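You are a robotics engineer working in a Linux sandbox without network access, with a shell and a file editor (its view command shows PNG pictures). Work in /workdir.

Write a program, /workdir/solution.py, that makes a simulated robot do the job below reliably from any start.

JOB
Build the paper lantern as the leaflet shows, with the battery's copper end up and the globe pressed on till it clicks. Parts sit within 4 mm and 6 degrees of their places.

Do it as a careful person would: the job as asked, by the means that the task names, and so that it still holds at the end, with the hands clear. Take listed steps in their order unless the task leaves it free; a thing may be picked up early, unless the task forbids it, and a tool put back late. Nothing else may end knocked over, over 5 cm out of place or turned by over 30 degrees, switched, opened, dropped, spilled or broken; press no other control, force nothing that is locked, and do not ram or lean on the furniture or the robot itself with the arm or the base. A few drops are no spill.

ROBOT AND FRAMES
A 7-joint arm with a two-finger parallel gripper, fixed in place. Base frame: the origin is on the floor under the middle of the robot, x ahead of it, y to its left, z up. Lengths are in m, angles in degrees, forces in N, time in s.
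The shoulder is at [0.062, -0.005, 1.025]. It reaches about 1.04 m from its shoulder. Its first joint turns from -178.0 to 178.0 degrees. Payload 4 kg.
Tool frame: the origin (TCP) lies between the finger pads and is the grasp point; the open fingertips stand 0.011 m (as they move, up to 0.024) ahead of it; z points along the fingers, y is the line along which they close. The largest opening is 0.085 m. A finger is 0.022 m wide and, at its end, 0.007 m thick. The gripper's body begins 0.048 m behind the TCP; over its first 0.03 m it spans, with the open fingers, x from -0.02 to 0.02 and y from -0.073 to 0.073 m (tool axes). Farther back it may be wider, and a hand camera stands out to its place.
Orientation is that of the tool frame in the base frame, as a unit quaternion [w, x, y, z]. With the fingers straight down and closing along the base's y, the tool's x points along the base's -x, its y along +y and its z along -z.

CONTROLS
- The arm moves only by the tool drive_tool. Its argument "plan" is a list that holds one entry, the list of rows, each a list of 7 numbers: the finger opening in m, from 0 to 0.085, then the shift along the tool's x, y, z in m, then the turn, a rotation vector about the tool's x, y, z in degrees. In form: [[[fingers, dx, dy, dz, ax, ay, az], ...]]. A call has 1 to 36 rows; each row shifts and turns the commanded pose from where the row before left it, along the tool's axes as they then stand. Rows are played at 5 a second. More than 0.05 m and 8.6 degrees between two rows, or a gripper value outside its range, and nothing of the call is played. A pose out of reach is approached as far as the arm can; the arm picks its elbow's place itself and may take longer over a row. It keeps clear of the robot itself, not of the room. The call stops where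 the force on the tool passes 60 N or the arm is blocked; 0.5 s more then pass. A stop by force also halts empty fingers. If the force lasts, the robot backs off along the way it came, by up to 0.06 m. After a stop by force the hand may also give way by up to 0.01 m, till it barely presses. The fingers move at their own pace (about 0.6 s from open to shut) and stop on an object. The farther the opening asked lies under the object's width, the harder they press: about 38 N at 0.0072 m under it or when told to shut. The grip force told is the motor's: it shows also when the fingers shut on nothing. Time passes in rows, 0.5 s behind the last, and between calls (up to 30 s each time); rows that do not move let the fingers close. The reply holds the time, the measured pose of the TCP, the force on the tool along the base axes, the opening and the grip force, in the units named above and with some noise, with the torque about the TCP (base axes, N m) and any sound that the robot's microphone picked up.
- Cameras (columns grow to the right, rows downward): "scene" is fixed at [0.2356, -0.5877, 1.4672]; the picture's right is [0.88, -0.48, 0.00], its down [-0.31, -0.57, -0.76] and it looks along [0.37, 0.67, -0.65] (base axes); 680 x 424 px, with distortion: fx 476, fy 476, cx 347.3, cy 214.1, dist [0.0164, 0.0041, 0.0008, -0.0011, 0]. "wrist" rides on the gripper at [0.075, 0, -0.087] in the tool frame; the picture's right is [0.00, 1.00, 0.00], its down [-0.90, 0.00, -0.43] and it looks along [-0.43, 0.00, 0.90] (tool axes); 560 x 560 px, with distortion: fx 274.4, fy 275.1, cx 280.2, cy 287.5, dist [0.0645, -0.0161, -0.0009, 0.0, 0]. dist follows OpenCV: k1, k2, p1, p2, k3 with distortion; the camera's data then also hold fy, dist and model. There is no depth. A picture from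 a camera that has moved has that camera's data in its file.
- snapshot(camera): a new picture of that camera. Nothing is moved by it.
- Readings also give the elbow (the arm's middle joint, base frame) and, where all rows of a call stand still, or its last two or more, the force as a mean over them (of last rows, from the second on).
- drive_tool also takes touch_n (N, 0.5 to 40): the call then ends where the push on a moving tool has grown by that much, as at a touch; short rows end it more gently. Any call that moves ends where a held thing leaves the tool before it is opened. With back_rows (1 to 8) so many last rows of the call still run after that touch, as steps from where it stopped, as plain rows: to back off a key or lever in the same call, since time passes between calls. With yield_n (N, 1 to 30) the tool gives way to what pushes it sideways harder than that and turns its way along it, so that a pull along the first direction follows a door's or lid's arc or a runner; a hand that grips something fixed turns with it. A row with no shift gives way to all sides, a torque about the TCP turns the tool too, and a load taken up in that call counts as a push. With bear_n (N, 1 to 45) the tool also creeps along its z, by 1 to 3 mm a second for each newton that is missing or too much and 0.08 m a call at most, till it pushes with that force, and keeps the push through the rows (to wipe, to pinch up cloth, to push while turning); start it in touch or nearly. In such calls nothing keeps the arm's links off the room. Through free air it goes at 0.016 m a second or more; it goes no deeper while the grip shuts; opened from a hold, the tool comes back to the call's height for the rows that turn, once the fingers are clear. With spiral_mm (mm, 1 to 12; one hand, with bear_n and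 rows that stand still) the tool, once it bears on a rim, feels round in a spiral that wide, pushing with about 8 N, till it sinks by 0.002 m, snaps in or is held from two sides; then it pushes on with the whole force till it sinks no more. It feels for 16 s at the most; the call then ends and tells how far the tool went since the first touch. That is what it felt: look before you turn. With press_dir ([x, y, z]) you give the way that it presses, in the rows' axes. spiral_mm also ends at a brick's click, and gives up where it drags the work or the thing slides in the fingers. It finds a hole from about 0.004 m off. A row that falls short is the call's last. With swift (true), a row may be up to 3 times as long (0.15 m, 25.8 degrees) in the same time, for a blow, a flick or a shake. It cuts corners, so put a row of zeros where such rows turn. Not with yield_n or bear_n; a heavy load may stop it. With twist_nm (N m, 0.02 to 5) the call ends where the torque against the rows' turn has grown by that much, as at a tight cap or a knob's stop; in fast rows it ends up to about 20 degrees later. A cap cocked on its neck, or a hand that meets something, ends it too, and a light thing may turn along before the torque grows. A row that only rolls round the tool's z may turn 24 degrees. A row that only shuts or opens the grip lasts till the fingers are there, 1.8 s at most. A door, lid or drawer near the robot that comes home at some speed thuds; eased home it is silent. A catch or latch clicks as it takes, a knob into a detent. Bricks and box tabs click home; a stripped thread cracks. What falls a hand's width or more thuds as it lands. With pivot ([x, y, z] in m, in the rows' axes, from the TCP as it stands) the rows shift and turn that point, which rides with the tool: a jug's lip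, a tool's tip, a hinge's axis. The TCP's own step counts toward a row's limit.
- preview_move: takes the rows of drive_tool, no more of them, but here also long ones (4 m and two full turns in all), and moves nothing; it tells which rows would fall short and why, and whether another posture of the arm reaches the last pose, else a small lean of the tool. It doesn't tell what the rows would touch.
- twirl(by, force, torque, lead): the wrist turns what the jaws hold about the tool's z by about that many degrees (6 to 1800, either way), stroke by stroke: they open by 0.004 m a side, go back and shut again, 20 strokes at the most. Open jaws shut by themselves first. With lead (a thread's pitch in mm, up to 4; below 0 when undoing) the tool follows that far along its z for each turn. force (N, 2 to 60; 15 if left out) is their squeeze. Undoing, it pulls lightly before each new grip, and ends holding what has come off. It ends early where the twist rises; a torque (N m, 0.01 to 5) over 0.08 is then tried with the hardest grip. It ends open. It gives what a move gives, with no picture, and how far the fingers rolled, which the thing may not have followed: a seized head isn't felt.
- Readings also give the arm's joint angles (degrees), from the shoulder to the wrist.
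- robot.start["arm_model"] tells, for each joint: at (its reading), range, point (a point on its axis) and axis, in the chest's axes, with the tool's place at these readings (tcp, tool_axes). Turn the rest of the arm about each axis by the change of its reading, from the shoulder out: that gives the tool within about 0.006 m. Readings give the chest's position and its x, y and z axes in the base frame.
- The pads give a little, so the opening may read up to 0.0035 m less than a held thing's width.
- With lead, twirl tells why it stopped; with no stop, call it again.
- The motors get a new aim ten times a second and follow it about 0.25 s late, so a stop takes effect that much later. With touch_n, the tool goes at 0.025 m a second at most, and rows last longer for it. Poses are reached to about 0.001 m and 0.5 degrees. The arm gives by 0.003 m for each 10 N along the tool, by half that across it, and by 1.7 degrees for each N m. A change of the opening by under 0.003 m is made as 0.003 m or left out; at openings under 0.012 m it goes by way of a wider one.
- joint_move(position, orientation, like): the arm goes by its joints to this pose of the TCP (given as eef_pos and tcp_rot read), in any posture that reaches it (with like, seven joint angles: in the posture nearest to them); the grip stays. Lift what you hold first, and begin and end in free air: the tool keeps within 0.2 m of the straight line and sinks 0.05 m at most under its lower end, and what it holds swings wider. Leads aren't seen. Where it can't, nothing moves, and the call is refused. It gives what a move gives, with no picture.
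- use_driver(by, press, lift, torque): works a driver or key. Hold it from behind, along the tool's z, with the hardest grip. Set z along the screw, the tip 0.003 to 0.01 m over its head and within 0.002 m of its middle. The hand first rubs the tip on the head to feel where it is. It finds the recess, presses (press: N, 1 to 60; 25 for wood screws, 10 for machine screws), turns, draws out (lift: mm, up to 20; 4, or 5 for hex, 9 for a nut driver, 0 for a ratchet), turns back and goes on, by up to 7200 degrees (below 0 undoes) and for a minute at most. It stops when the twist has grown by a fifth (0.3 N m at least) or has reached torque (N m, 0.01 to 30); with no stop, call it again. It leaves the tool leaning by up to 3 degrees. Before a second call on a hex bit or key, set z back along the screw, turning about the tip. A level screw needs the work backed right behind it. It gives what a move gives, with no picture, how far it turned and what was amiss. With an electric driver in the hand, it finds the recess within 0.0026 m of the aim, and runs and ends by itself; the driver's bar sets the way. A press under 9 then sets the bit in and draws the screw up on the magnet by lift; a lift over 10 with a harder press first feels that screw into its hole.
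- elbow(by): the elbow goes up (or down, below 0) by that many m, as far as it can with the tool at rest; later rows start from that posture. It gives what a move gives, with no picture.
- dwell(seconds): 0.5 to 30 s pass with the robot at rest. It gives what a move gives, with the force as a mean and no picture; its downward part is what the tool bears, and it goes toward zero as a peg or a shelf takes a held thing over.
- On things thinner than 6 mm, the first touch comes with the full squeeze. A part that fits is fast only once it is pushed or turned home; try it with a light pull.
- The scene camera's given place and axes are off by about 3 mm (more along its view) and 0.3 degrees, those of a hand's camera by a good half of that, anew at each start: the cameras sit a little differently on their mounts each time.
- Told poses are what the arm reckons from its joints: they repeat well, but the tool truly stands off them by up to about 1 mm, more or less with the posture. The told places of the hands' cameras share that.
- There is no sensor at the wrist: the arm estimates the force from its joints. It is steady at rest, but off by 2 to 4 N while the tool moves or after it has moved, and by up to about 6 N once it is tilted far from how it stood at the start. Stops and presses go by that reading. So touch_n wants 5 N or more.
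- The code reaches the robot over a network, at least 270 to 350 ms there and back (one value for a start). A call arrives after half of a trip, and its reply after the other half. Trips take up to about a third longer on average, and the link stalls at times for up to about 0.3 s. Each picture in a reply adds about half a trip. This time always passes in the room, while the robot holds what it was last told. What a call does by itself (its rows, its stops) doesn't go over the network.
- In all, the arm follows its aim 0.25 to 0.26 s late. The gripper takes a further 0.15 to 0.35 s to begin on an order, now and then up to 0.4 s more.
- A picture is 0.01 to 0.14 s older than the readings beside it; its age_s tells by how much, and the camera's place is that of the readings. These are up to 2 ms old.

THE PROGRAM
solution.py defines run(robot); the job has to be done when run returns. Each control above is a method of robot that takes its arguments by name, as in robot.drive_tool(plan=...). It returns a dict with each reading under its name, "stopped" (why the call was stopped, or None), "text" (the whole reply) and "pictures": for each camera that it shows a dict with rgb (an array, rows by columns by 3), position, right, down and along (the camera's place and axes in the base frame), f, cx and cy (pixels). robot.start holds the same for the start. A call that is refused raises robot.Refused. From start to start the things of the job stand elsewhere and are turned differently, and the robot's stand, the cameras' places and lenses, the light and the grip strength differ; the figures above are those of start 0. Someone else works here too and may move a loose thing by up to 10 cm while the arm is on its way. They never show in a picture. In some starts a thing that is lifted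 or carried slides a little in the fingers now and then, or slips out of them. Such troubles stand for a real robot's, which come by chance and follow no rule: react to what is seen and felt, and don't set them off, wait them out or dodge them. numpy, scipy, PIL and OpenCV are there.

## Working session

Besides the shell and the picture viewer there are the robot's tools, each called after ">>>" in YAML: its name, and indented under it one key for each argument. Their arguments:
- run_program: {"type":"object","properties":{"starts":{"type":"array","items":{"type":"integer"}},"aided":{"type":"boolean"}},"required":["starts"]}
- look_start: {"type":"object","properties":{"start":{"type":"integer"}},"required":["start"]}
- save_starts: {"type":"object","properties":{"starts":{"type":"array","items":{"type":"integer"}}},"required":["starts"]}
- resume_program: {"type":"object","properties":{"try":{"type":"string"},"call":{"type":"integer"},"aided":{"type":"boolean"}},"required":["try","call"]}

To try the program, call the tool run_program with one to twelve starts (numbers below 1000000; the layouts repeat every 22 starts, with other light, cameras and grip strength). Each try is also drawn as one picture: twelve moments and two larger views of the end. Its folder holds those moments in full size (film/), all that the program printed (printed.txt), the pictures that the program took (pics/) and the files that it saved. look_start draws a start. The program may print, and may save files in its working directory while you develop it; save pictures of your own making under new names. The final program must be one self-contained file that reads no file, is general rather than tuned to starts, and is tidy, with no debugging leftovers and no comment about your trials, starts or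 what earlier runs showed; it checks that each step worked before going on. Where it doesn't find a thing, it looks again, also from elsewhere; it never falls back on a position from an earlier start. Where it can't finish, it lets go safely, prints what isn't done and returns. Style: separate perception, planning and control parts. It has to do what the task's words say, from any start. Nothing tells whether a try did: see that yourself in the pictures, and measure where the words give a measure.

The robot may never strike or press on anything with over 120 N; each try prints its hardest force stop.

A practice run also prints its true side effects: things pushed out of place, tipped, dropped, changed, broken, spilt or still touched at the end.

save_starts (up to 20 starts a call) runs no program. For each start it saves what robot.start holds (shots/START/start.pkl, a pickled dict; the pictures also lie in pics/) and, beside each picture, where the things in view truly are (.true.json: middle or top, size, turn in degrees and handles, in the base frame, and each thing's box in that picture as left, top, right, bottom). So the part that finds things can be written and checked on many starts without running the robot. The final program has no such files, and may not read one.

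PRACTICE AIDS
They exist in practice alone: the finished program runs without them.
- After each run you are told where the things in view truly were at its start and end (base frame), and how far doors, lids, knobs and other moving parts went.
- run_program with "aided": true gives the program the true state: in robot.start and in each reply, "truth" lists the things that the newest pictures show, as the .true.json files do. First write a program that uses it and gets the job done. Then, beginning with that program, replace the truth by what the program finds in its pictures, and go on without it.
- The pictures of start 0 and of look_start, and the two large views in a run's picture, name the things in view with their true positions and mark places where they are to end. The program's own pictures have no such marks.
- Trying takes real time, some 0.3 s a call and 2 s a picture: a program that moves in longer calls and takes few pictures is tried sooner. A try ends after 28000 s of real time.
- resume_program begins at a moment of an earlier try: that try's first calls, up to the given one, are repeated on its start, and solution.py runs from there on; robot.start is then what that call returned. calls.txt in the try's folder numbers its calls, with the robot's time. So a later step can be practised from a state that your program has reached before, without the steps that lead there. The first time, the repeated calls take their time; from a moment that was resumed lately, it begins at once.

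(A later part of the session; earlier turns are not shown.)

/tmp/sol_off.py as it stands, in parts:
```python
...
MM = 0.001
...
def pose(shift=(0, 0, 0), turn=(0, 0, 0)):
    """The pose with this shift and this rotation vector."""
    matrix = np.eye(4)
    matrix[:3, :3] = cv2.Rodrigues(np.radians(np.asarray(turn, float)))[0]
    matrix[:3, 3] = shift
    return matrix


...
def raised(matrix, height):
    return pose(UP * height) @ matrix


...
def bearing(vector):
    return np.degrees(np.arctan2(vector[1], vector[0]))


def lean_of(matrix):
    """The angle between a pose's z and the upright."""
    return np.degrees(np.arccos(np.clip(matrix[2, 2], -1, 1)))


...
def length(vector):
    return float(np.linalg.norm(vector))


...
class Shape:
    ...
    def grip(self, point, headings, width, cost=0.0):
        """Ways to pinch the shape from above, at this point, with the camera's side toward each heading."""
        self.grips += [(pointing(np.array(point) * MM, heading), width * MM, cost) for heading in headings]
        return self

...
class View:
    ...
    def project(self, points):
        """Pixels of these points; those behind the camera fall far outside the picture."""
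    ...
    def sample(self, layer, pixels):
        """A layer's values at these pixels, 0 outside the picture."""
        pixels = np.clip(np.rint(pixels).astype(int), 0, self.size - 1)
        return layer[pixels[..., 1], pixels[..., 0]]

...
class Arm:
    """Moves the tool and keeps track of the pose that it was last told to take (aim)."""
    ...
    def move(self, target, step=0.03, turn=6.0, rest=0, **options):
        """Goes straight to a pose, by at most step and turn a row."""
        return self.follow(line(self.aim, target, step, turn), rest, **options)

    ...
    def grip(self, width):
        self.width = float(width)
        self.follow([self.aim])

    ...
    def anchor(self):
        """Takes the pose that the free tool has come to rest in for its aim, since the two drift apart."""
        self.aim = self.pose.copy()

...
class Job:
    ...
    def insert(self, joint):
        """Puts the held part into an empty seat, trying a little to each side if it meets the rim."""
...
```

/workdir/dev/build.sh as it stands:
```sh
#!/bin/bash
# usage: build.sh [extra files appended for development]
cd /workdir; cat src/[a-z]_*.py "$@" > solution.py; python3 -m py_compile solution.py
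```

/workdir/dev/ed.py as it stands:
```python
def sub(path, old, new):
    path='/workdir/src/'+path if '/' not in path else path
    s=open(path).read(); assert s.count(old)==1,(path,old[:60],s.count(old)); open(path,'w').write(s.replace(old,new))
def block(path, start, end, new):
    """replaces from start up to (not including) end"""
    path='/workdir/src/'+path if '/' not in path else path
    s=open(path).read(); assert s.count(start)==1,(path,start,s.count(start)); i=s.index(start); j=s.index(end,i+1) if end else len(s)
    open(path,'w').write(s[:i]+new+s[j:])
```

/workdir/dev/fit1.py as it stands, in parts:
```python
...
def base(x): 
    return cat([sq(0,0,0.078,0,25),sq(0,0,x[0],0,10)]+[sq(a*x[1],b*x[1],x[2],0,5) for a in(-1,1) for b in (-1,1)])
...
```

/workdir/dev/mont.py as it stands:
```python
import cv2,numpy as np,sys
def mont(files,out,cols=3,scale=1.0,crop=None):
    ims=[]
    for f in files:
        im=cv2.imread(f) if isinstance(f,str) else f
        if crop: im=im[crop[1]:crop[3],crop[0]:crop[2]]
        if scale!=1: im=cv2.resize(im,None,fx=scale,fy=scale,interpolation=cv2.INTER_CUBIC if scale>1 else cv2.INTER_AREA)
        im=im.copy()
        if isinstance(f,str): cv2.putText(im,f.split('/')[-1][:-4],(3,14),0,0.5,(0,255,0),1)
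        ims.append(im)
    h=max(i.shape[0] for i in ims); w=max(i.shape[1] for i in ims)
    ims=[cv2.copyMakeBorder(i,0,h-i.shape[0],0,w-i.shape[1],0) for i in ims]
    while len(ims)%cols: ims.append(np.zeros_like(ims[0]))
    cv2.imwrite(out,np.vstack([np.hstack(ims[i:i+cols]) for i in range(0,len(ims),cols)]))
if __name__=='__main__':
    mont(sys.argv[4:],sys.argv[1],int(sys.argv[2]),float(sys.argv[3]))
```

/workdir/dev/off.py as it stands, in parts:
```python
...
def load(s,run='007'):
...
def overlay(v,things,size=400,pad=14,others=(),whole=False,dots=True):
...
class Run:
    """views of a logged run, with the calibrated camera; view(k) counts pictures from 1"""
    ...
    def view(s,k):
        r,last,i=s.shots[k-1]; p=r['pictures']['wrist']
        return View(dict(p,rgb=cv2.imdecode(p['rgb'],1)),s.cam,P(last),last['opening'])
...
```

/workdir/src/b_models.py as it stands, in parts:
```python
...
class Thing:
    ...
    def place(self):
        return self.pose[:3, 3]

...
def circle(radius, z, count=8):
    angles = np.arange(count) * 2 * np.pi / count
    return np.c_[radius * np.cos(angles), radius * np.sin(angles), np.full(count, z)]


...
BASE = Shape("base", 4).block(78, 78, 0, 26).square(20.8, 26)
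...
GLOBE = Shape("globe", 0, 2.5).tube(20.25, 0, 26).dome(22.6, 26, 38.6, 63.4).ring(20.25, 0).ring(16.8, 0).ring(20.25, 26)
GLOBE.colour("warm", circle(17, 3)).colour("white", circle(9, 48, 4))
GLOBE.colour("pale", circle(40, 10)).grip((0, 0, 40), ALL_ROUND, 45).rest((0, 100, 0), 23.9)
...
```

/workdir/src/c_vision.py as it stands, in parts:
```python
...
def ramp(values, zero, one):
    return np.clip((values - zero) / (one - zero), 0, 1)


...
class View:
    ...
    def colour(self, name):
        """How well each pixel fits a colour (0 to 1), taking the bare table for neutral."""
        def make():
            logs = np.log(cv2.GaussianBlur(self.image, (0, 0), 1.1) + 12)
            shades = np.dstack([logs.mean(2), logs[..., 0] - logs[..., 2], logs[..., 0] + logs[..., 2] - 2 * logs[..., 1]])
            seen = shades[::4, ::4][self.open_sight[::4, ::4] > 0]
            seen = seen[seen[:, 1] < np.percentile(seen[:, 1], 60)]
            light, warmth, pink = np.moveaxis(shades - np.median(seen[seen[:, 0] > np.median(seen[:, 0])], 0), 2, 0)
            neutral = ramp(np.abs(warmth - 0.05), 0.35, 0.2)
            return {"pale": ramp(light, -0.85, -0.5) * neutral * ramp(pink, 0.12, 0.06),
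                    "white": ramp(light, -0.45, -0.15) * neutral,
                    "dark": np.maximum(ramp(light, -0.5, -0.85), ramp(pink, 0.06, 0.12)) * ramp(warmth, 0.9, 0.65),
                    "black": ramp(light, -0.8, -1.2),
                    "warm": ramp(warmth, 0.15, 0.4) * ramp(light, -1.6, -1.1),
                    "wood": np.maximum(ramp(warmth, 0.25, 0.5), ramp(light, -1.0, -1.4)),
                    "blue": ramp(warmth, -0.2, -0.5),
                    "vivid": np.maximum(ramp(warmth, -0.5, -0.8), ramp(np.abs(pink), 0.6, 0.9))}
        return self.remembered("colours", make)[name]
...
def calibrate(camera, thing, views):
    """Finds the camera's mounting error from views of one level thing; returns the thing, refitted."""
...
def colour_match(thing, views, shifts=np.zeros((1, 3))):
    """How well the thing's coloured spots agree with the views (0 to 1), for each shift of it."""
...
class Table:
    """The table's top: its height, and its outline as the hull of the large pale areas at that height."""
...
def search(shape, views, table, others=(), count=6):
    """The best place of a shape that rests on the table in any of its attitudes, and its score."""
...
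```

```bash
cd /workdir && cat > dev/t15.py <<'E'
exec(open('/workdir/dev/off.py').read())
ims=[]
for s in (23,24,25,26,27,28):
    R=Run(f'013_start{s}'); t=[t for t in R.d['start']['truth'] if t['name']=='lamp globe'][0]
    c=np.array(t['centre'])+R.bias; row=[]
    for k in range(1,11):
        v=R.view(k); p=v.project(c[None])[0]
        if (p>25).all() and (p<535).all() and v.sample(v.open_sight,p[None])[0]>0:
            h=0.05*274/length(c-v.eye); M=np.array([[100/h,0,-100/h*(p[0]-h)],[0,100/h,-100/h*(p[1]-h)]])
            row.append(cv2.resize(cv2.warpAffine(v.image.astype(np.uint8)[...,::-1].copy(),M,(200,200),flags=cv2.INTER_CUBIC),(130,130),interpolation=cv2.INTER_AREA))
    row+=[np.zeros((130,130,3),np.uint8)]*(10-len(row)); ims.append(np.hstack(row)); print(s,t['centre'],t['yaw'])
cv2.imwrite('/tmp/m.png',np.vstack(ims))
E
python3 dev/t15.py
```

```text
23 [0.49, -0.066, 0.763] -38.0
24 [0.485, 0.037, 0.763] 166.0
25 [0.578, 0.026, 0.763] 55.0
26 [0.408, 0.023, 0.763] 153.0
27 [0.543, 0.125, 0.763] -28.0
28 [0.55, 0.04, 0.763] -15.0
```

View /tmp/m.png

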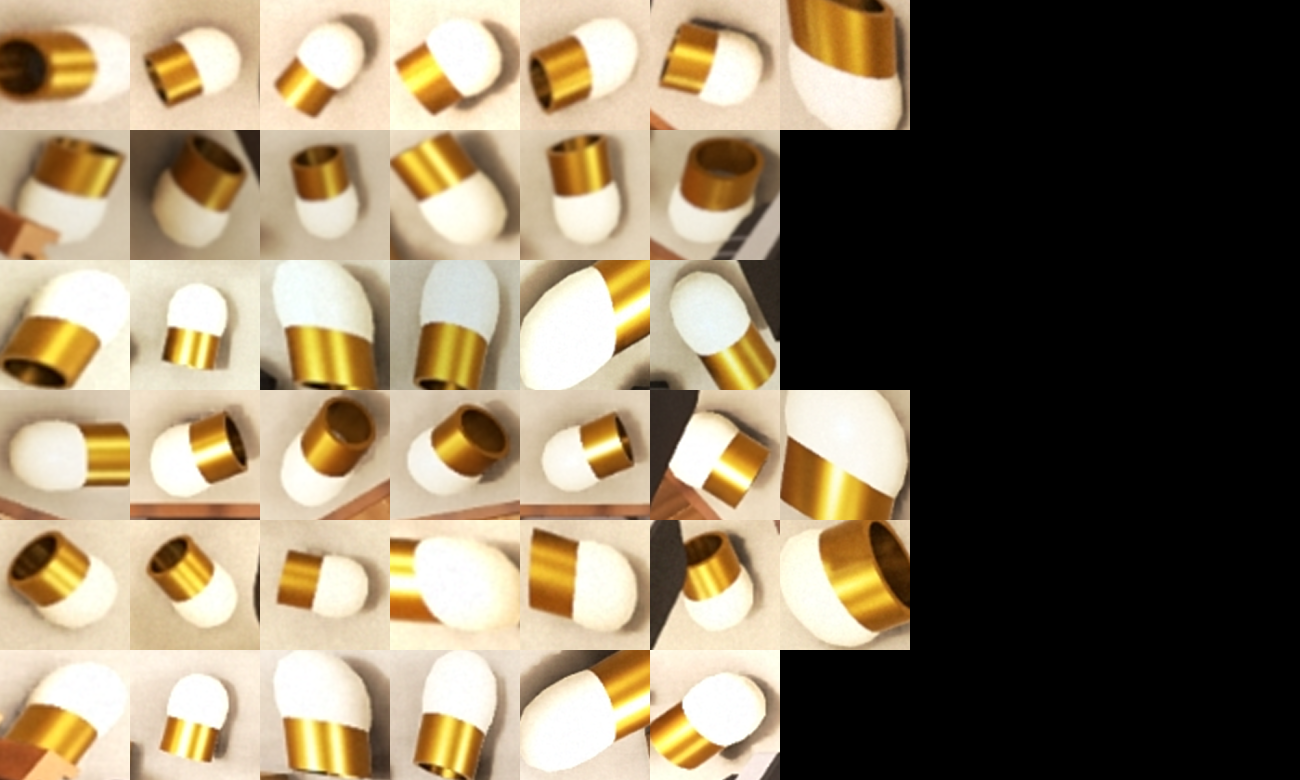

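```bash
cd /workdir && cat > /tmp/e.py <<'E'
import sys; sys.path.insert(0,'/workdir/dev')
from ed import *
sub('b_models.py','GLOBE.colour("warm", circle(17, 3)).colour("white", circle(9, 48, 4))','GLOBE.colour("brass", np.vstack([circle(12, 10, 4), circle(17, 3)])).colour("white", circle(9, 48, 4))')
sub('c_vision.py','''                    "wood":''','''                    "brass": ramp(warmth, 0.35, 0.65) * ramp(pink, -0.15, -0.35),
                    "wood":''')
sub('c_vision.py','''                    "blue": ramp(warmth, -0.2, -0.5),\n''','')
E
python3 /tmp/e.py; grep -n '"blue"' src/*.py
cat > dev/t16.py <<'E'
exec(open('/workdir/dev/off.py').read())
from multiprocessing import Pool
def job(a):
    t0=time.time()
    if a[0]=='007':
        cam,vs,truth,d=load(a[1]); base=search(BASE,vs[:6],Table(vs[:6],0.74))[0]; base=calibrate(cam,base,vs); z=base.place[2]
        tb=[t for t in truth if t['name']=='lantern base'][0]; bias=np.r_[base.place[:2]-tb['centre'][:2],z-0.74]
    else:
        R=Run(f'{a[0]}_start{a[1]}'); vs=[R.view(k) for k in a[2]]; truth=R.d['start']['truth'] if a[2][0]==1 else R.truth(a[2][2]); bias=R.bias; z=R.base[2,3]
    t=[t for t in truth if t['name']=='lamp globe'][0]; t0=time.time()
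    g,sc=search(GLOBE,vs,Table(vs,z))
    return f"{a[:2]} {sc:.2f} col {colour_match(g,vs)[0]:.2f} err {(g.middle-bias-t['centre'])*1e3} lean {lean_of(g.pose):.0f} {time.time()-t0:.0f}s"
cv2.setNumThreads(1)
with Pool(2) as p:
    for r in p.imap(job,[('013',s,range(1,11)) for s in range(23,29)]+[('012',23,range(28,34))]+[('007',s) for s in range(22,33)]): print(r)
E
OMP_NUM_THREADS=1 python3 dev/t16.py
```

```text
('013', 23) 0.69 col 0.79 err [0.765 0.58  0.869] lean 100 6s
('013', 24) 0.67 col 0.80 err [1.123 0.06  0.645] lean 100 6s
('013', 25) 0.65 col 0.80 err [-0.502 -0.557  0.673] lean 100 5s
('013', 26) 0.67 col 0.81 err [0.352 0.226 0.754] lean 100 5s
('013', 27) 0.74 col 0.85 err [0.673 0.21  0.759] lean 100 5s
('013', 28) 0.53 col 0.70 err [-0.338 -0.496  0.787] lean 100 7s
('012', 23) 0.51 col 0.43 err [0.65  0.414 0.137] lean 0 5s
('007', 22) 0.73 col 0.82 err [-0.174 -0.777  0.905] lean 100 4s
('007', 23) 0.66 col 0.78 err [1.344 0.574 0.892] lean 100 3s
('007', 24) 0.64 col 0.77 err [ 1.13  -0.043  0.827] lean 100 3s
('007', 25) 0.59 col 0.72 err [-0.285 -0.355  0.688] lean 100 3s
('007', 26) 0.33 col 0.70 err [-3.227 -5.842  0.909] lean 100 5s
('007', 27) 0.73 col 0.83 err [0.776 0.129 0.82 ] lean 100 4s
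('007', 28) 0.57 col 0.74 err [-0.213 -0.406  0.762] lean 100 3s
('007', 29) 0.70 col 0.82 err [ 0.489 -0.839  0.786] lean 100 3s
('007', 30) 0.67 col 0.77 err [-0.653 -0.403  0.833] lean 100 3s
('007', 31) 0.77 col 0.87 err [0.373 0.073 0.662] lean 100 3s
('007', 32) 0.63 col 0.80 err [ 0.666 -0.44   0.783] lean 100 3s
```

```bash
cd /workdir && cat > dev/t17.py <<'E'
exec(open('/workdir/dev/off.py').read())
cam,vs,truth,d=load(26); base=search(BASE,vs[:6],Table(vs[:6],0.74))[0]; base=calibrate(cam,base,vs); z=base.place[2]
old=settle
def settle(t,*a):
    r=old(t,*a); print(t.middle,bearing(t.pose[:,2]),lean_of(t.pose),'->',r[0].middle,bearing(r[0].pose[:,2]),r[1]); return r
g,sc=search(GLOBE,vs,Table(vs,z))
print([ (t['centre'],t['yaw']) for t in truth if t['name']=='lamp globe'])
g2,sc=settle(g,vs,(),0.012,30)
cv2.imwrite('/tmp/m.png',np.hstack([overlay(v,[g2],200) for v in vs[:7]]))
E
python3 dev/t17.py
```

```text
[0.415 0.    0.769] 0.0 0.0 -> [0.42  0.004 0.769] 108.0430721312277 0.3794270846614857
[0.483 0.106 0.769] 0.0 0.0 -> [0.485 0.106 0.769] -56.021790260844995 0.35823110936259484
[0.402 0.012 0.769] 0.0 0.0 -> [0.412 0.004 0.769] 179.24107896999575 0.25668427752922773
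[ 0.396 -0.006  0.769] 0.0 0.0 -> [0.406 0.004 0.769] -106.13533374691953 0.16883413815775292
[0.471 0.118 0.769] 0.0 0.0 -> [0.479 0.108 0.769] -130.10243976833942 0.33080849062672324
[ 0.409 -0.019  0.769] 0.0 0.0 -> [ 0.401 -0.008  0.769] -51.57807376563558 0.08588663243724795
[ 0.427 -0.019  0.761] -68.57142857142856 100.0 -> [ 0.421 -0.009  0.761] -75.3731937839077 0.13837184613446432
[0.396 0.019 0.761] 154.28571428571428 100.0 -> [0.405 0.018 0.761] 130.23802540401567 0.4003983805825082
[0.452 0.    0.761] -17.14285714285717 100.0 -> [0.446 0.007 0.761] 2.6998917043111925 0.08119640883262855
[ 0.402 -0.012  0.761] -120.00000000000001 100.0 -> [ 0.405 -0.006  0.761] -141.63806270927103 0.36005592761662153
[0.452 0.019 0.761] 34.285714285714285 100.0 -> [0.46  0.024 0.761] 31.555257737997444 0.1255330233507094
[0.44  0.037 0.761] 51.42857142857143 100.0 -> [0.446 0.041 0.761] 50.23587876871713 0.10380013273217875
[([0.408, 0.023, 0.763], 153.0)]
[0.405 0.018 0.761] 130.23802540401567 100.00001135517596 -> [0.409 0.024 0.761] 114.88898555695874 0.6927666024169377
```

```bash
cd /workdir && cat > dev/t18.py <<'E'
exec(open('/workdir/dev/off.py').read())
d=pickle.load(open('/workdir/runs/'+sys.argv[1]+'/log.pkl','rb'))
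p0=None
for i in range(int(sys.argv[2])-1,int(sys.argv[3])):
    n,kw,r=d['calls'][i]
    if isinstance(r,str): print(i+1,n,r); continue
    if n=='snapshot':
        print(i+1,'snap',[(t['centre'],t['foot_top_z']) for t in r.get('truth') or [] if t['name']==(sys.argv[4] if len(sys.argv)>4 else '')]); continue
    p=np.array(r['eef_pos']); p0=p if p0 is None else p0
    print(i+1,((p-p0)*1e3)[:2].round(1),p[2],r['force'],f"{r['opening']*1e3:.1f}",r['grasp_force'],(r['stopped'] or '')[:30],r['text'].partition('heard:')[2][:20].strip())
E
python3 dev/t18.py 013_start26 89 120 'lamp globe'
```

```text
89 [0. 0.] 0.8202 [-1.2, 0.4, -2.2] 44.4 25.6  
90 [ 71.6 348.5] 0.8665 [0.2, 0.3, -0.6] 44.4 25.5  
91 snap [([0.603, 0.101, 0.849], [0.815, 0.882])]
92 [ 70.1 347.8] 0.8535 [1.4, -0.4, -1.2] 44.4 25.5  
93 [ 70.5 347.6] 0.8498 [1.7, -0.2, 4.1] 44.4 25.1  
94 [ 70.8 347.9] 0.8497 [0.2, -0.9, 9.2] 44.4 25.6  
95 [ 71.2 348.2] 0.8496 [-1.5, -0.5, 14.2] 44.4 25.2  
96 [ 71.8 348.3] 0.8489 [0.0, -0.4, 15.8] 44.4 25.6  
97 [ 73.7 348.6] 0.8461 [2.0, 0.3, 15.2] 44.4 25.6  
98 [ 74.1 348.7] 0.8456 [2.2, -0.8, 18.2] 44.4 25.4  
99 [ 76.  349.2] 0.843 [5.2, 0.0, 16.8] 43.9 24.9  
100 [ 72.9 349.2] 0.8375 [0.7, -0.7, 14.8] 43.9 24.6  
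101 [ 73.6 348.9] 0.8372 [-0.6, -1.0, 19.4] 43.9 24.8  
102 [ 73.6 349.2] 0.8369 [-2.9, -2.4, 24.4] 43.9 25.3  
103 [ 70.2 348.4] 0.8686 [-0.2, -1.2, -0.8] 43.9 24.4  
104 snap [([0.601, 0.101, 0.856], [0.822, 0.89])]
105 [ 70.5 347.5] 0.8613 [-0.9, -0.7, 0.3] 43.9 24.2  
106 snap [([0.601, 0.1, 0.849], [0.815, 0.883])]
107 [ 69.2 347.3] 0.8495 [-1.1, 0.5, -0.1] 43.9 24.9  
108 [ 70.5 347.7] 0.8446 [-1.7, 0.2, 5.5] 43.9 25.3  
109 [ 71.1 347.8] 0.8444 [-2.8, -0.1, 10.0] 43.9 25.4  
110 [ 71.8 347.7] 0.8443 [-4.4, -0.3, 14.9] 43.9 24.2  
111 [ 72.  347.8] 0.8441 [-4.5, -1.5, 17.6] 43.9 24.7  
112 [ 72.9 347.5] 0.8437 [-5.6, -2.1, 22.2] 43.9 25.0  
113 [ 72.7 347.5] 0.8436 [-6.6, -3.1, 26.9] 43.9 24.2  
114 [ 72.8 348.6] 0.8322 [0.2, -1.7, 11.3] 43.9 25.0  snap
115 [ 72.1 348.6] 0.8324 [4.9, -0.9, -0.8] 43.9 25.0  
116 [ 72.  348.6] 0.8323 [0.8, -0.6, 0.1] 59.6 0.0  
117 [ 69.8 347.8] 0.8716 [-0.6, 0.1, 1.2] 59.6 0.0  
118 snap [([0.601, 0.1, 0.824], [0.792, 0.855])]
119 [-180.6  507. ] 0.9497 [-0.3, -0.5, -2.6] 59.6 0.0  
120 snap [([0.601, 0.1, 0.824], [0.792, 0.855])]
```

```bash
cd /workdir && cat > /tmp/x_press.py <<'E'

def run(robot):
    st=dict(robot.start); st['pictures']=robot.snapshot(camera='wrist')['pictures']
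    class R:
        start=st
        def __getattr__(s,n): return getattr(robot,n)
    arm=Arm(R()); arm.width=0.0
    def show(tag):
        r=robot.snapshot(camera='wrist')
        print(tag,(arm.pose[:3,3]*1e3).round(1),arm.force,round(arm.opening*1e3,1),arm.text.partition('heard:')[2][:20].strip(),[(t['centre'],t['foot_top_z']) for t in r['truth'] if t['name']=='lamp globe'])
    show('start')
    arm.move(raised(arm.aim,-0.012),0.001,touch_n=5); show('touch')
    arm.grip(0.06); show('open')
    arm.move(raised(arm.aim,0.06),0.01,rest=2); arm.grip(0.02); arm.anchor(); show('up')
    xy=arm.pose[:3,3].copy()
    arm.move(raised(arm.aim,-0.04),0.002,touch_n=5); show('touch')
    for i in range(9):
        off=(xy-arm.pose[:3,3])*[1,1,0]
        arm.move(pose(off)@raised(arm.aim,-0.003),0.001,rest=2); show('press')
        if arm.clicked or arm.force[2]>40: break
    arm.move(raised(arm.aim,0.05),0.01,rest=2); show('end')
E
dev/build.sh /tmp/x_press.py
```

```text
(no output)
```

>>> resume_program:
  try: "013_start26"
  call: 92
  aided: true

```text
start 26: the program ran to its end; ended at 269 s after 25 calls; force stops 0; side effects: none; picture: runs/014_start26/film.png
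truly, at the start (base frame, m): lantern base middle [0.601, 0.1, 0.753], turned -92.0 degrees; lamp holder middle [0.428, 0.179, 0.765], turned -102.0 degrees; battery middle [0.484, 0.115, 0.765], turned 145.0 degrees; grooved post middle [0.415, 0.378, 0.821], turned 82.0 degrees; paper panel middle [0.542, 0.381, 0.811], turned -3.0 degrees; grooved post middle [0.409, 0.334, 0.821], turned 172.0 degrees; paper panel middle [0.54, 0.343, 0.811], turned -3.0 degrees; grooved post middle [0.403, 0.29, 0.821], turned 82.0 degrees; paper panel middle [0.537, 0.293, 0.811], turned -3.0 degrees; grooved post middle [0.397, 0.247, 0.821], turned 172.0 degrees; paper panel middle [0.534, 0.249, 0.811], turned -3.0 degrees; top frame middle [0.595, -0.081, 0.75], turned 92.0 degrees; lantern lid middle [0.431, -0.136, 0.755], turned 99.0 degrees; lamp globe middle [0.408, 0.023, 0.763], turned 153.0 degrees; pink conditioner bottle middle [0.43, -0.345, 0.798], turned -96.0 degrees; blue shampoo bottle middle [0.515, -0.39, 0.798], turned -85.0 degrees
truly, at the end (base frame, m): lantern base middle [0.601, 0.1, 0.753], turned -92.0 degrees; lamp holder middle [0.601, 0.1, 0.773], turned -2.0 degrees; grooved post middle [0.415, 0.378, 0.821], turned 82.0 degrees; paper panel middle [0.542, 0.381, 0.811], turned -3.0 degrees; grooved post middle [0.409, 0.334, 0.821], turned 172.0 degrees; paper panel middle [0.54, 0.343, 0.811], turned -3.0 degrees; grooved post middle [0.403, 0.29, 0.821], turned 82.0 degrees; paper panel middle [0.537, 0.293, 0.811], turned -3.0 degrees; grooved post middle [0.397, 0.247, 0.821], turned 172.0 degrees; paper panel middle [0.534, 0.249, 0.811], turned -3.0 degrees; top frame middle [0.595, -0.081, 0.75], turned 92.0 degrees; lantern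 lid middle [0.431, -0.136, 0.755], turned 99.0 degrees; lamp globe middle [0.601, 0.1, 0.824], turned 76.0 degrees; panel stand middle [0.538, 0.318, 0.753], turned -93.0 degrees; lantern leaflet middle [0.84, -0.028, 0.873], turned -97.0 degrees; post stand middle [0.406, 0.312, 0.754], turned -98.0 degrees
start [599.6  99.2 853.4] [ 1.4 -0.4 -1.2] 44.4  [([0.602, 0.1, 0.836], [0.802, 0.87])]
touch [599.8  99.4 849.9] [ 1.3  0.1 -0.7] 44.4  [([0.602, 0.1, 0.832], [0.798, 0.866])]
open [599.8  99.4 849.9] [ 1.3  0.1 -1.3] 60.7  [([0.608, 0.104, 0.827], [0.789, 0.864])]
up [599.9  99.1 909.8] [ 1.6 -0.4 -2.3] 20.5  [([0.608, 0.104, 0.827], [0.789, 0.864])]
touch [600.5 100.2 881.5] [ 0.9 -0.2  1. ] 20.5  [([0.608, 0.104, 0.827], [0.789, 0.864])]
press [599.3  99.2 880.8] [ 1.4 -0.9  3.5] 20.5  [([0.607, 0.104, 0.827], [0.79, 0.864])]
press [600.9  99.4 880.6] [ 1.7 -1.1  6.9] 20.7  [([0.608, 0.104, 0.827], [0.789, 0.864])]
press [601.7  99.1 879.9] [ 2.6 -0.7  9.5] 21.2  [([0.607, 0.104, 0.827], [0.789, 0.864])]
press [601.9  99.8 879.4] [ 3.6 -1.1 13.7] 22.1  [([0.606, 0.104, 0.827], [0.79, 0.864])]
press [601.2  99.1 879.5] [ 4.1 -0.2 16.6] 22.3  [([0.606, 0.104, 0.826], [0.79, 0.863])]
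press [597.4  95.3 876.7] [-1.6 -3.6 19.8] 18.4 snap [([0.601, 0.102, 0.824], [0.791, 0.856])]
end [594.9  98.  882.2] [ 0.8 -1.  -1.5] 19.6  [([0.601, 0.1, 0.824], [0.792, 0.855])]
```

```bash
cd /workdir && cat > /tmp/x_press.py <<'E'

def run(robot):
    st=dict(robot.start); st['pictures']=robot.snapshot(camera='wrist')['pictures']
    class R:
        start=st
        def __getattr__(s,n): return getattr(robot,n)
    arm=Arm(R()); arm.width=0.0
    def show(tag):
        r=robot.snapshot(camera='wrist')
        print(tag,(arm.pose[:3,3]*1e3).round(1),arm.force,round(arm.opening*1e3,1),arm.text.partition('heard:')[2][:20].strip(),[(t['centre'],t['foot_top_z']) for t in r['truth'] if t['name']=='lamp globe'])
    home=arm.pose.copy(); print(home.round(3))
    for hop in ((-0.8,-0.3),(-1.4,-0.3),(-1.4,0.3),(-0.8,0.3),(-1.2,-1),(-2,-0.5),(-0.5,-1)):
        arm.move(pose(np.array([*hop,0])*MM)@home,0.002,rest=3); arm.anchor()
        arm.move(pose(np.array([*hop,-0.5])*MM)@home,0.002,rest=2)
        ok=arm.move(pose(np.array([*hop,-9])*MM)@home,0.001,rest=2,touch_n=5); show(hop)
        if arm.pose[2,3]<home[2,3]-0.007: break
        arm.move(raised(arm.aim,0.006),0.003,rest=1)
    for i in range(12):
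        arm.move(raised(arm.aim,-0.003),0.001,rest=2); show('press')
        if arm.clicked or arm.force[2]>36: break
E
dev/build.sh /tmp/x_press.py
```

```text
(no output)
```

>>> resume_program:
  try: "013_start26"
  call: 92
  aided: true

```text
start 26: the program ran to its end; ended at 320 s after 60 calls; force stops 0; side effects: andon globe is still touched; picture: runs/015_start26/film.png
truly, at the start (base frame, m): lantern base middle [0.601, 0.1, 0.753], turned -92.0 degrees; lamp holder middle [0.428, 0.179, 0.765], turned -102.0 degrees; battery middle [0.484, 0.115, 0.765], turned 145.0 degrees; grooved post middle [0.415, 0.378, 0.821], turned 82.0 degrees; paper panel middle [0.542, 0.381, 0.811], turned -3.0 degrees; grooved post middle [0.409, 0.334, 0.821], turned 172.0 degrees; paper panel middle [0.54, 0.343, 0.811], turned -3.0 degrees; grooved post middle [0.403, 0.29, 0.821], turned 82.0 degrees; paper panel middle [0.537, 0.293, 0.811], turned -3.0 degrees; grooved post middle [0.397, 0.247, 0.821], turned 172.0 degrees; paper panel middle [0.534, 0.249, 0.811], turned -3.0 degrees; top frame middle [0.595, -0.081, 0.75], turned 92.0 degrees; lantern lid middle [0.431, -0.136, 0.755], turned 99.0 degrees; lamp globe middle [0.408, 0.023, 0.763], turned 153.0 degrees; pink conditioner bottle middle [0.43, -0.345, 0.798], turned -96.0 degrees; blue shampoo bottle middle [0.515, -0.39, 0.798], turned -85.0 degrees
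truly, at the end (base frame, m): lantern base middle [0.601, 0.1, 0.753], turned -92.0 degrees; lamp holder middle [0.602, 0.1, 0.774], turned -2.0 degrees; grooved post middle [0.415, 0.378, 0.821], turned 82.0 degrees; paper panel middle [0.542, 0.381, 0.811], turned -3.0 degrees; grooved post middle [0.409, 0.334, 0.821], turned 172.0 degrees; paper panel middle [0.54, 0.343, 0.811], turned -3.0 degrees; grooved post middle [0.403, 0.29, 0.821], turned 82.0 degrees; paper panel middle [0.537, 0.293, 0.811], turned -3.0 degrees; grooved post middle [0.397, 0.247, 0.821], turned 172.0 degrees; paper panel middle [0.534, 0.249, 0.811], turned -3.0 degrees; top frame middle [0.595, -0.081, 0.75], turned 92.0 degrees; lantern lid middle [0.431, -0.136, 0.755], turned 99.0 degrees; lamp globe middle [0.605, 0.1, 0.825], turned 80.0 degrees; panel stand middle [0.538, 0.318, 0.753], turned -93.0 degrees; lantern leaflet middle [0.84, -0.028, 0.873], turned -97.0 degrees; post stand middle [0.406, 0.312, 0.754], turned -98.0 degrees
[[-0.04  -0.999 -0.002  0.6  ]
 [-0.999  0.04   0.023  0.099]
 [-0.023  0.003 -1.     0.853]
 [ 0.     0.     0.     1.   ]]
(-0.8, -0.3) [598.2  98.8 849.8] [ 1.3 -0.5 -0.4] 44.4  [([0.6, 0.1, 0.832], [0.798, 0.866])]
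(-1.4, -0.3) [598.5  99.  849.8] [-0.4 -0.6 -0.8] 44.4  [([0.6, 0.1, 0.832], [0.798, 0.866])]
(-1.4, 0.3) [598.7  99.8 849.8] [-1.  -0.3 -1.8] 44.4  [([0.6, 0.101, 0.832], [0.798, 0.866])]
(-0.8, 0.3) [599.1  99.6 849.9] [-0.9 -0.6 -1.1] 44.4  [([0.601, 0.1, 0.832], [0.798, 0.866])]
(-1.2, -1) [598.9  97.8 849.8] [ 1.1 -1.5 -1.1] 43.9  [([0.601, 0.099, 0.832], [0.798, 0.866])]
(-2, -0.5) [597.5  98.7 849.6] [ 0.6 -0.3 -1.1] 43.9  [([0.599, 0.1, 0.832], [0.798, 0.866])]
(-0.5, -1) [599.2  97.8 849.8] [-0.4 -0.1 -1.2] 43.9  [([0.601, 0.099, 0.832], [0.798, 0.866])]
press [599.3  97.8 853.1] [ 0.8 -0.3 -1.9] 43.9  [([0.601, 0.099, 0.836], [0.801, 0.87])]
press [599.1  98.  850. ] [ 0.6 -0.5 -1.1] 43.9  [([0.601, 0.099, 0.832], [0.798, 0.867])]
press [599.5  98.1 849.8] [-0.2 -0.6  2.7] 43.9  [([0.601, 0.099, 0.832], [0.798, 0.866])]
press [599.8  98.3 849.9] [-1.4 -1.3  7.8] 43.9  [([0.602, 0.099, 0.832], [0.798, 0.866])]
press [599.7  98.4 849.9] [-1.4 -1.3 12.2] 43.9  [([0.602, 0.099, 0.832], [0.798, 0.866])]
press [600.2  98.4 849.4] [-2.2 -1.8 15.5] 44.4  [([0.602, 0.099, 0.832], [0.798, 0.866])]
press [601.8  98.7 846.6] [ 0.7  0.2 15.3] 44.4  [([0.604, 0.099, 0.831], [0.798, 0.863])]
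press [602.7  98.9 845.7] [ 0.9  0.6 17. ] 44.4  [([0.604, 0.1, 0.83], [0.799, 0.862])]
press [604.7  97.9 843. ] [ 3.4  0.3 16.7] 43.9  [([0.606, 0.099, 0.829], [0.796, 0.863])]
press [602.3  99.  837.5] [-0.8  1.2 12.7] 43.9  [([0.604, 0.1, 0.825], [0.791, 0.858])]
press [603.3  99.2 837.1] [-1.6  1.1 17.2] 43.9  [([0.605, 0.1, 0.825], [0.791, 0.858])]
press [603.4  99.5 836.9] [-3.5  0.  22.1] 43.9  [([0.605, 0.1, 0.825], [0.791, 0.858])]
```

```bash
cd /workdir && for r in 012_start22 012_start23 013_start23 013_start25 013_start26 013_start27; do python3 - $r <<'E'
import sys,pickle
d=pickle.load(open(f'/workdir/runs/{sys.argv[1]}/log.pkl','rb')); k=0; out=[]; last=None
for n,kw,r in d['calls']:
    if n=='snapshot':
        k+=1
        for t in r.get('truth') or []:
            if t['name']=='lamp globe' and 18<k<36 and abs(t['centre'][0]-last['eef_pos'][0])+abs(t['centre'][1]-last['eef_pos'][1])<0.06: out.append(f"{k}:{(t['foot_top_z'][1]-t['foot_top_z'][0])*1e3:.0f}"+('G%.1f'%(last['opening']*1e3) if last['grasp_force']>10 else ''))
    elif not isinstance(r,str): last=r
print(sys.argv[1],*out)
E
done; python3 dev/mont.py /tmp/m.png 4 0.7 runs/013_start26/ov_021_heldglobe.jpg runs/013_start26/ov_025_heldglobe.jpg runs/013_start25/ov_028_heldglobe.jpg runs/013_start26/ov_027_heldglobe.jpg
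```

```text
012_start22 23:71 24:71 25:71G44.4 26:63G44.4 27:63 31:63 32:63 33:63G44.8 34:63G44.8 35:63G44.8
012_start23 23:59 24:59 25:60G44.5 26:66G44.5 27:63 31:63
013_start23 19:59 20:59 21:64G44.5 22:63 26:63 27:63 28:64G44.5 29:63
013_start25 19:69 20:69 21:64G44.4 22:63 26:63 27:63 28:63G44.4 29:70G44.1 30:70G44.1 31:63
013_start26 19:61 20:61 21:63G44.4 22:63 23:63 24:63 25:67G44.4 26:68G43.9 27:68G43.9 28:63
013_start27 19:72 20:72 21:63G44.9
```

View /tmp/m.png

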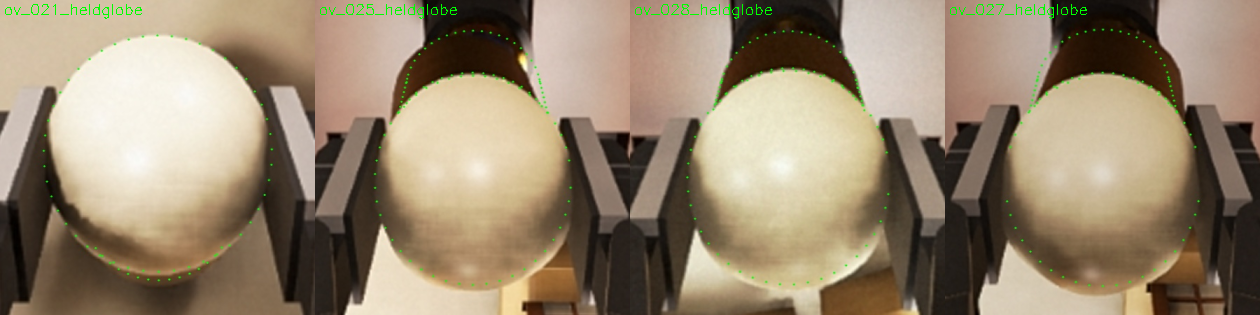

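```bash
cd /workdir && python3 dev/t18.py 013_start25 102 113 'lamp globe'; cat > /tmp/x_press.py <<'E'

def run(robot):
    st=dict(robot.start); st['pictures']=robot.snapshot(camera='wrist')['pictures']
    class R:
        start=st
        def __getattr__(s,n): return getattr(robot,n)
    arm=Arm(R()); arm.width=0.0
    def show(tag):
        r=robot.snapshot(camera='wrist')
        print(tag,(arm.pose[:3,3]*1e3).round(1),arm.force,round(arm.opening*1e3,1),arm.text.partition('heard:')[2][:20].strip(),[(t['centre'],t['foot_top_z']) for t in r['truth'] if t['name']=='lamp globe'])
    home=arm.pose.copy()
    for hop in ((0,0),(-0.7,0),(0.7,0),(0,0.7),(0,-0.7),(-1.4,0),(-.8,.8),(-.8,-.8),(.8,.8),(.8,-.8)):
        arm.move(pose(np.array([*hop,0])*MM)@home,0.002,rest=3); arm.anchor()
        arm.move(pose(np.array([*hop,-0.5])*MM)@home,0.002,rest=2)
        ok=arm.move(pose(np.array([*hop,-9])*MM)@home,0.001,rest=2,touch_n=5); show(hop)
        if arm.pose[2,3]<home[2,3]-0.007: break
        arm.move(raised(arm.aim,0.004),0.003,rest=1)
    arm.move(raised(home,0),0.002,rest=3); arm.anchor(); arm.move(raised(home,-0.009),0.001,rest=2,touch_n=5)
    arm.grip(0.06); show('open')
    arm.move(raised(arm.aim,0.06),0.01,rest=2); arm.grip(0.02); arm.anchor(); show('up')
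    xy=arm.pose[:3,3].copy()
    arm.move(raised(arm.aim,-0.04),0.002,touch_n=5); show('touch')
    for i in range(12):
        off=(xy-arm.pose[:3,3])*[.5,.5,0]
        arm.move(pose(off)@raised(arm.aim,-0.003),0.001,rest=2); show('press')
        if arm.clicked or arm.force[2]>40: break
    arm.move(raised(arm.aim,0.05),0.01,rest=2); show('end')
E
dev/build.sh /tmp/x_press.py
```

```text
102 snap [([0.623, 0.011, 0.848], [0.817, 0.88])]
103 [0. 0.] 0.8557 [0.1, 2.5, 0.6] 44.4 42.2  
104 [0.8 0.7] 0.8498 [0.4, 3.1, 3.9] 44.4 42.3  
105 [1.1 0.7] 0.8497 [-0.8, 3.3, 9.2] 44.4 42.5  
106 [1.2 0.9] 0.8497 [-0.9, 2.7, 13.8] 44.4 42.6  
107 [1.3 0.8] 0.8496 [-0.5, 3.3, 16.8] 44.4 42.8  
108 [1.8 0.8] 0.8491 [-0.7, 3.1, 20.8] 44.4 42.8  
109 [3.1 0.3] 0.8417 [1.1, 2.1, 12.6] 44.1 40.7  
110 [3.4 0.2] 0.8416 [-0.8, 2.4, 17.4] 44.1 40.8  
111 [3.6 0.3] 0.8417 [-1.7, 1.8, 22.2] 44.1 40.6  
112 [3.8 0.1] 0.8415 [-1.6, 2.3, 24.9] 44.1 40.8  
113 [ 4.5 -0.2] 0.8412 [-3.2, 2.4, 29.9] 44.1 41.3  
```

>>> resume_program:
  try: "013_start25"
  call: 103
  aided: true

```text
start 25: the program ran to its end; ended at 352 s after 56 calls; force stops 0; side effects: none; picture: runs/016_start25/film.png
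truly, at the start (base frame, m): lantern base middle [0.741, 0.011, 0.753], turned 165.0 degrees; lamp holder middle [0.56, 0.107, 0.765], turned 136.0 degrees; battery middle [0.592, -0.115, 0.765], turned -160.0 degrees; grooved post middle [0.597, 0.321, 0.821], turned 99.0 degrees; paper panel middle [0.734, 0.328, 0.811], turned -3.0 degrees; grooved post middle [0.604, 0.277, 0.821], turned -171.0 degrees; paper panel middle [0.732, 0.29, 0.811], turned -3.0 degrees; grooved post middle [0.611, 0.234, 0.821], turned 99.0 degrees; paper panel middle [0.73, 0.24, 0.811], turned -3.0 degrees; grooved post middle [0.618, 0.19, 0.821], turned -171.0 degrees; paper panel middle [0.727, 0.196, 0.811], turned -3.0 degrees; top frame middle [0.712, -0.265, 0.75], turned -15.0 degrees; lantern lid middle [0.539, -0.257, 0.755], turned 173.0 degrees; lamp globe middle [0.578, 0.026, 0.763], turned 55.0 degrees; post stand middle [0.608, 0.255, 0.754], turned -81.0 degrees
truly, at the end (base frame, m): lantern base middle [0.624, 0.01, 0.753], turned 165.0 degrees; lamp holder middle [0.624, 0.01, 0.773], turned -15.0 degrees; grooved post middle [0.597, 0.321, 0.821], turned 99.0 degrees; paper panel middle [0.734, 0.328, 0.811], turned -3.0 degrees; grooved post middle [0.604, 0.277, 0.821], turned -171.0 degrees; paper panel middle [0.732, 0.29, 0.811], turned -3.0 degrees; grooved post middle [0.611, 0.234, 0.821], turned 99.0 degrees; paper panel middle [0.73, 0.24, 0.811], turned -3.0 degrees; grooved post middle [0.618, 0.19, 0.821], turned -171.0 degrees; paper panel middle [0.727, 0.196, 0.811], turned -3.0 degrees; top frame middle [0.712, -0.265, 0.75], turned -15.0 degrees; lantern lid middle [0.539, -0.257, 0.755], turned 173.0 degrees; lamp globe middle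 [0.624, 0.01, 0.824], turned -23.0 degrees; post stand middle [0.608, 0.255, 0.754], turned -81.0 degrees; panel stand middle [0.731, 0.265, 0.753], turned -93.0 degrees; lantern leaflet middle [0.999, 0.086, 0.873], turned -99.0 degrees
(0, 0) [623.2  10.8 850.3] [0.9 2.  1.2] 44.4  [([0.623, 0.01, 0.831], [0.799, 0.863])]
(-0.7, 0) [622.2  10.7 850. ] [0.2 3.  1.8] 44.4  [([0.622, 0.01, 0.831], [0.799, 0.863])]
(0.7, 0) [624.6  10.7 850.1] [0.9 1.6 1.4] 44.4  [([0.625, 0.01, 0.831], [0.799, 0.863])]
(0, 0.7) [623.4  10.6 850.2] [1.8 1.7 1.7] 44.4  [([0.623, 0.01, 0.831], [0.799, 0.863])]
(0, -0.7) [623.4   9.5 850.1] [0.7 1.6 1.7] 44.4  [([0.623, 0.009, 0.831], [0.799, 0.863])]
(-1.4, 0) [622.   10.9 850. ] [0.4 2.8 0.9] 44.4  [([0.622, 0.01, 0.831], [0.799, 0.863])]
(-0.8, 0.8) [622.4  11.3 846.7] [-0.8  2.6 -0.6] 44.4  [([0.623, 0.01, 0.828], [0.796, 0.86])]
open [623.3  10.3 849.9] [-0.1  2.2 -0.5] 60.9  [([0.623, 0.01, 0.825], [0.793, 0.856])]
up [623.2  11.1 909.7] [ 0.4  0.1 -0.2] 20.7  [([0.623, 0.01, 0.825], [0.793, 0.856])]
touch [623.1  10.8 877.7] [-0.1  1.4  2.2] 20.7  [([0.623, 0.01, 0.825], [0.793, 0.856])]
press [623.6  10.7 877.3] [-0.4  1.3  6.2] 21.3  [([0.624, 0.01, 0.825], [0.793, 0.856])]
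press [623.6  11.1 877.9] [-0.9  2.  10.9] 20.4  [([0.624, 0.01, 0.825], [0.793, 0.856])]
press [623.6  10.9 877.6] [-1.4  2.3 15.9] 20.4  [([0.624, 0.01, 0.824], [0.793, 0.856])]
press [624.3  10.7 877.3] [-2.   2.5 19.2] 20.7  [([0.624, 0.01, 0.824], [0.793, 0.856])]
press [624.   10.7 876.9] [-1.7  1.4 23.2] 18.0 snap [([0.624, 0.01, 0.823], [0.792, 0.855])]
end [621.7  10.8 895.2] [-0.2  1.   1.9] 19.5  [([0.624, 0.01, 0.824], [0.792, 0.855])]
```

```bash
cd /workdir && python3 - <<'E'
import pickle,numpy as np
d=pickle.load(open('runs/012_start22/log.pkl','rb')); print(d['start']['arm_model']['range'])
for r in ('012_start22','013_start26','013_start27','013_start25'):
    d=pickle.load(open(f'runs/{r}/log.pkl','rb'))
    J=[(i,c[2]['joint angles']) for i,c in enumerate(d['calls']) if c[0]!='snapshot' and not isinstance(c[2],str)]
    print(r,' '.join(f"{i}:{j[2]:.0f}" for i,j in J[::9]))
    for i,c in enumerate(d['calls']):
        if c[0]=='drive_tool' and not isinstance(c[2],str) and (c[2]['stopped'] and 'as much as' not in c[2]['stopped'] or 'out of reach' in c[2]['text']):
            print('   ',i+1,c[2]['eef_pos'],c[2]['joint angles'],(c[2]['stopped'] or '')[:60],[l[:110] for l in c[2]['text'].split('\n') if 'reach' in l])
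E
grep -n TROUBLE runs/013_start2[67]/dbg.txt
```

```text
[[-175.0, 175.0], [-126.0, 126.0], [-175.0, 175.0], [2.0, 145.0], [-175.0, 175.0], [-117.0, 117.0], [-175.0, 175.0]]
012_start22 0:-3 16:13 30:-15 42:-17 54:-16 66:-19 78:-24 90:9 103:0 116:32 127:-4 141:-3 151:-3 165:-1 179:1 190:0 202:0 213:-0 224:-1 236:-1 247:-1 260:-1 271:-2 284:-2 295:-3 312:-3 322:-2 335:-1 350:35 361:34 373:-11 386:28 397:28 408:28 419:8 432:22 443:5 456:21 468:5 480:2 492:4 505:2 517:20 534:-15 545:-15 560:25
013_start26 0:-2 16:21 30:11 40:-5 52:-14 62:-14 75:45 87:-28 97:-31 108:-32 118:-57 131:-96 143:-61 155:-61 166:-61 177:-61 188:-58 200:-98 212:-19 225:-79 238:-43 250:-92 264:-64
    209 [0.4407, 0.2495, 1.061] [-1.9, 63.1, -114.7, 77.5, -114.2, -117.5, 175.2]  ['out of reach, approached as far as the arm can: row 10 (row 10: joint 6, 7 at its end (1 is at the shoulder); ']
    229 [0.5524, 0.0459, 1.0798] [-24.6, 58.7, -105.3, 64.2, -114.1, -117.5, 175.1]  ['out of reach, approached as far as the arm can: row 9 (row 9: joint 6, 7 at its end (1 is at the shoulder); sh']
    249 [0.5523, 0.0461, 1.0808] [-24.7, 58.7, -105.6, 64.1, -114.1, -117.6, 175.0]  ['out of reach, approached as far as the arm can: row 9 (row 9: joint 6, 7 at its end (1 is at the shoulder); sh']
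    269 [0.5532, 0.0461, 1.0814] [-24.9, 58.8, -105.9, 64.1, -114.2, -117.3, 175.3]  ['out of reach, approached as far as the arm can: row 9 (row 9: joint 6, 7 at its end (1 is at the shoulder); sh']
013_start27 0:1 16:21 30:-13 40:-12 53:1 63:2 75:-44 88:-125 102:-151
    107 [0.6586, -0.1187, 1.0785] [-175.4, -58.4, -81.3, 43.4, -84.7, 117.5, 84.9]  ['out of reach, approached as far as the arm can: row 5 (row 5: joint 1, 6 at its end (1 is at the shoulder); sh']
013_start25 0:-3 16:26 30:24 40:23 53:11 63:13 75:64 87:37 99:60 109:58 120:58 129:57 143:-25 153:-4 167:-32 177:-10 191:-36 201:-33 215:-0 225:-30 237:-10 248:-26 259:-8 270:-28 281:-0 295:1 305:-2 318:1 329:1 340:1 352:-0 364:-0 376:-0 388:0 399:0 410:0 426:-2 436:-2 447:-2 458:-1 469:-2 480:-1 490:-1 501:-1 512:-1 523:-0 533:-17 549:-2 560:-2 572:-2 583:-2 594:-1 605:-1 617:-1 628:-1 640:-8 655:-4 666:-4 677:-4 688:-3 700:-3 711:-3 722:-3 733:-2
runs/013_start26/dbg.txt:62:[209 t456 p49] TROUBLE the arm did not get to where it was going
runs/013_start26/dbg.txt:77:[229 t500 p55] TROUBLE the arm did not get to where it was going
runs/013_start26/dbg.txt:90:[249 t544 p61] TROUBLE the arm did not get to where it was going
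runs/013_start26/dbg.txt:101:[269 t589 p67] TROUBLE the arm did not get to where it was going
runs/013_start27/dbg.txt:22:[78 t214 p22] TROUBLE the globe did not stay where it was put
runs/013_start27/dbg.txt:41:[107 t286 p31] TROUBLE the arm did not get to where it was going
```

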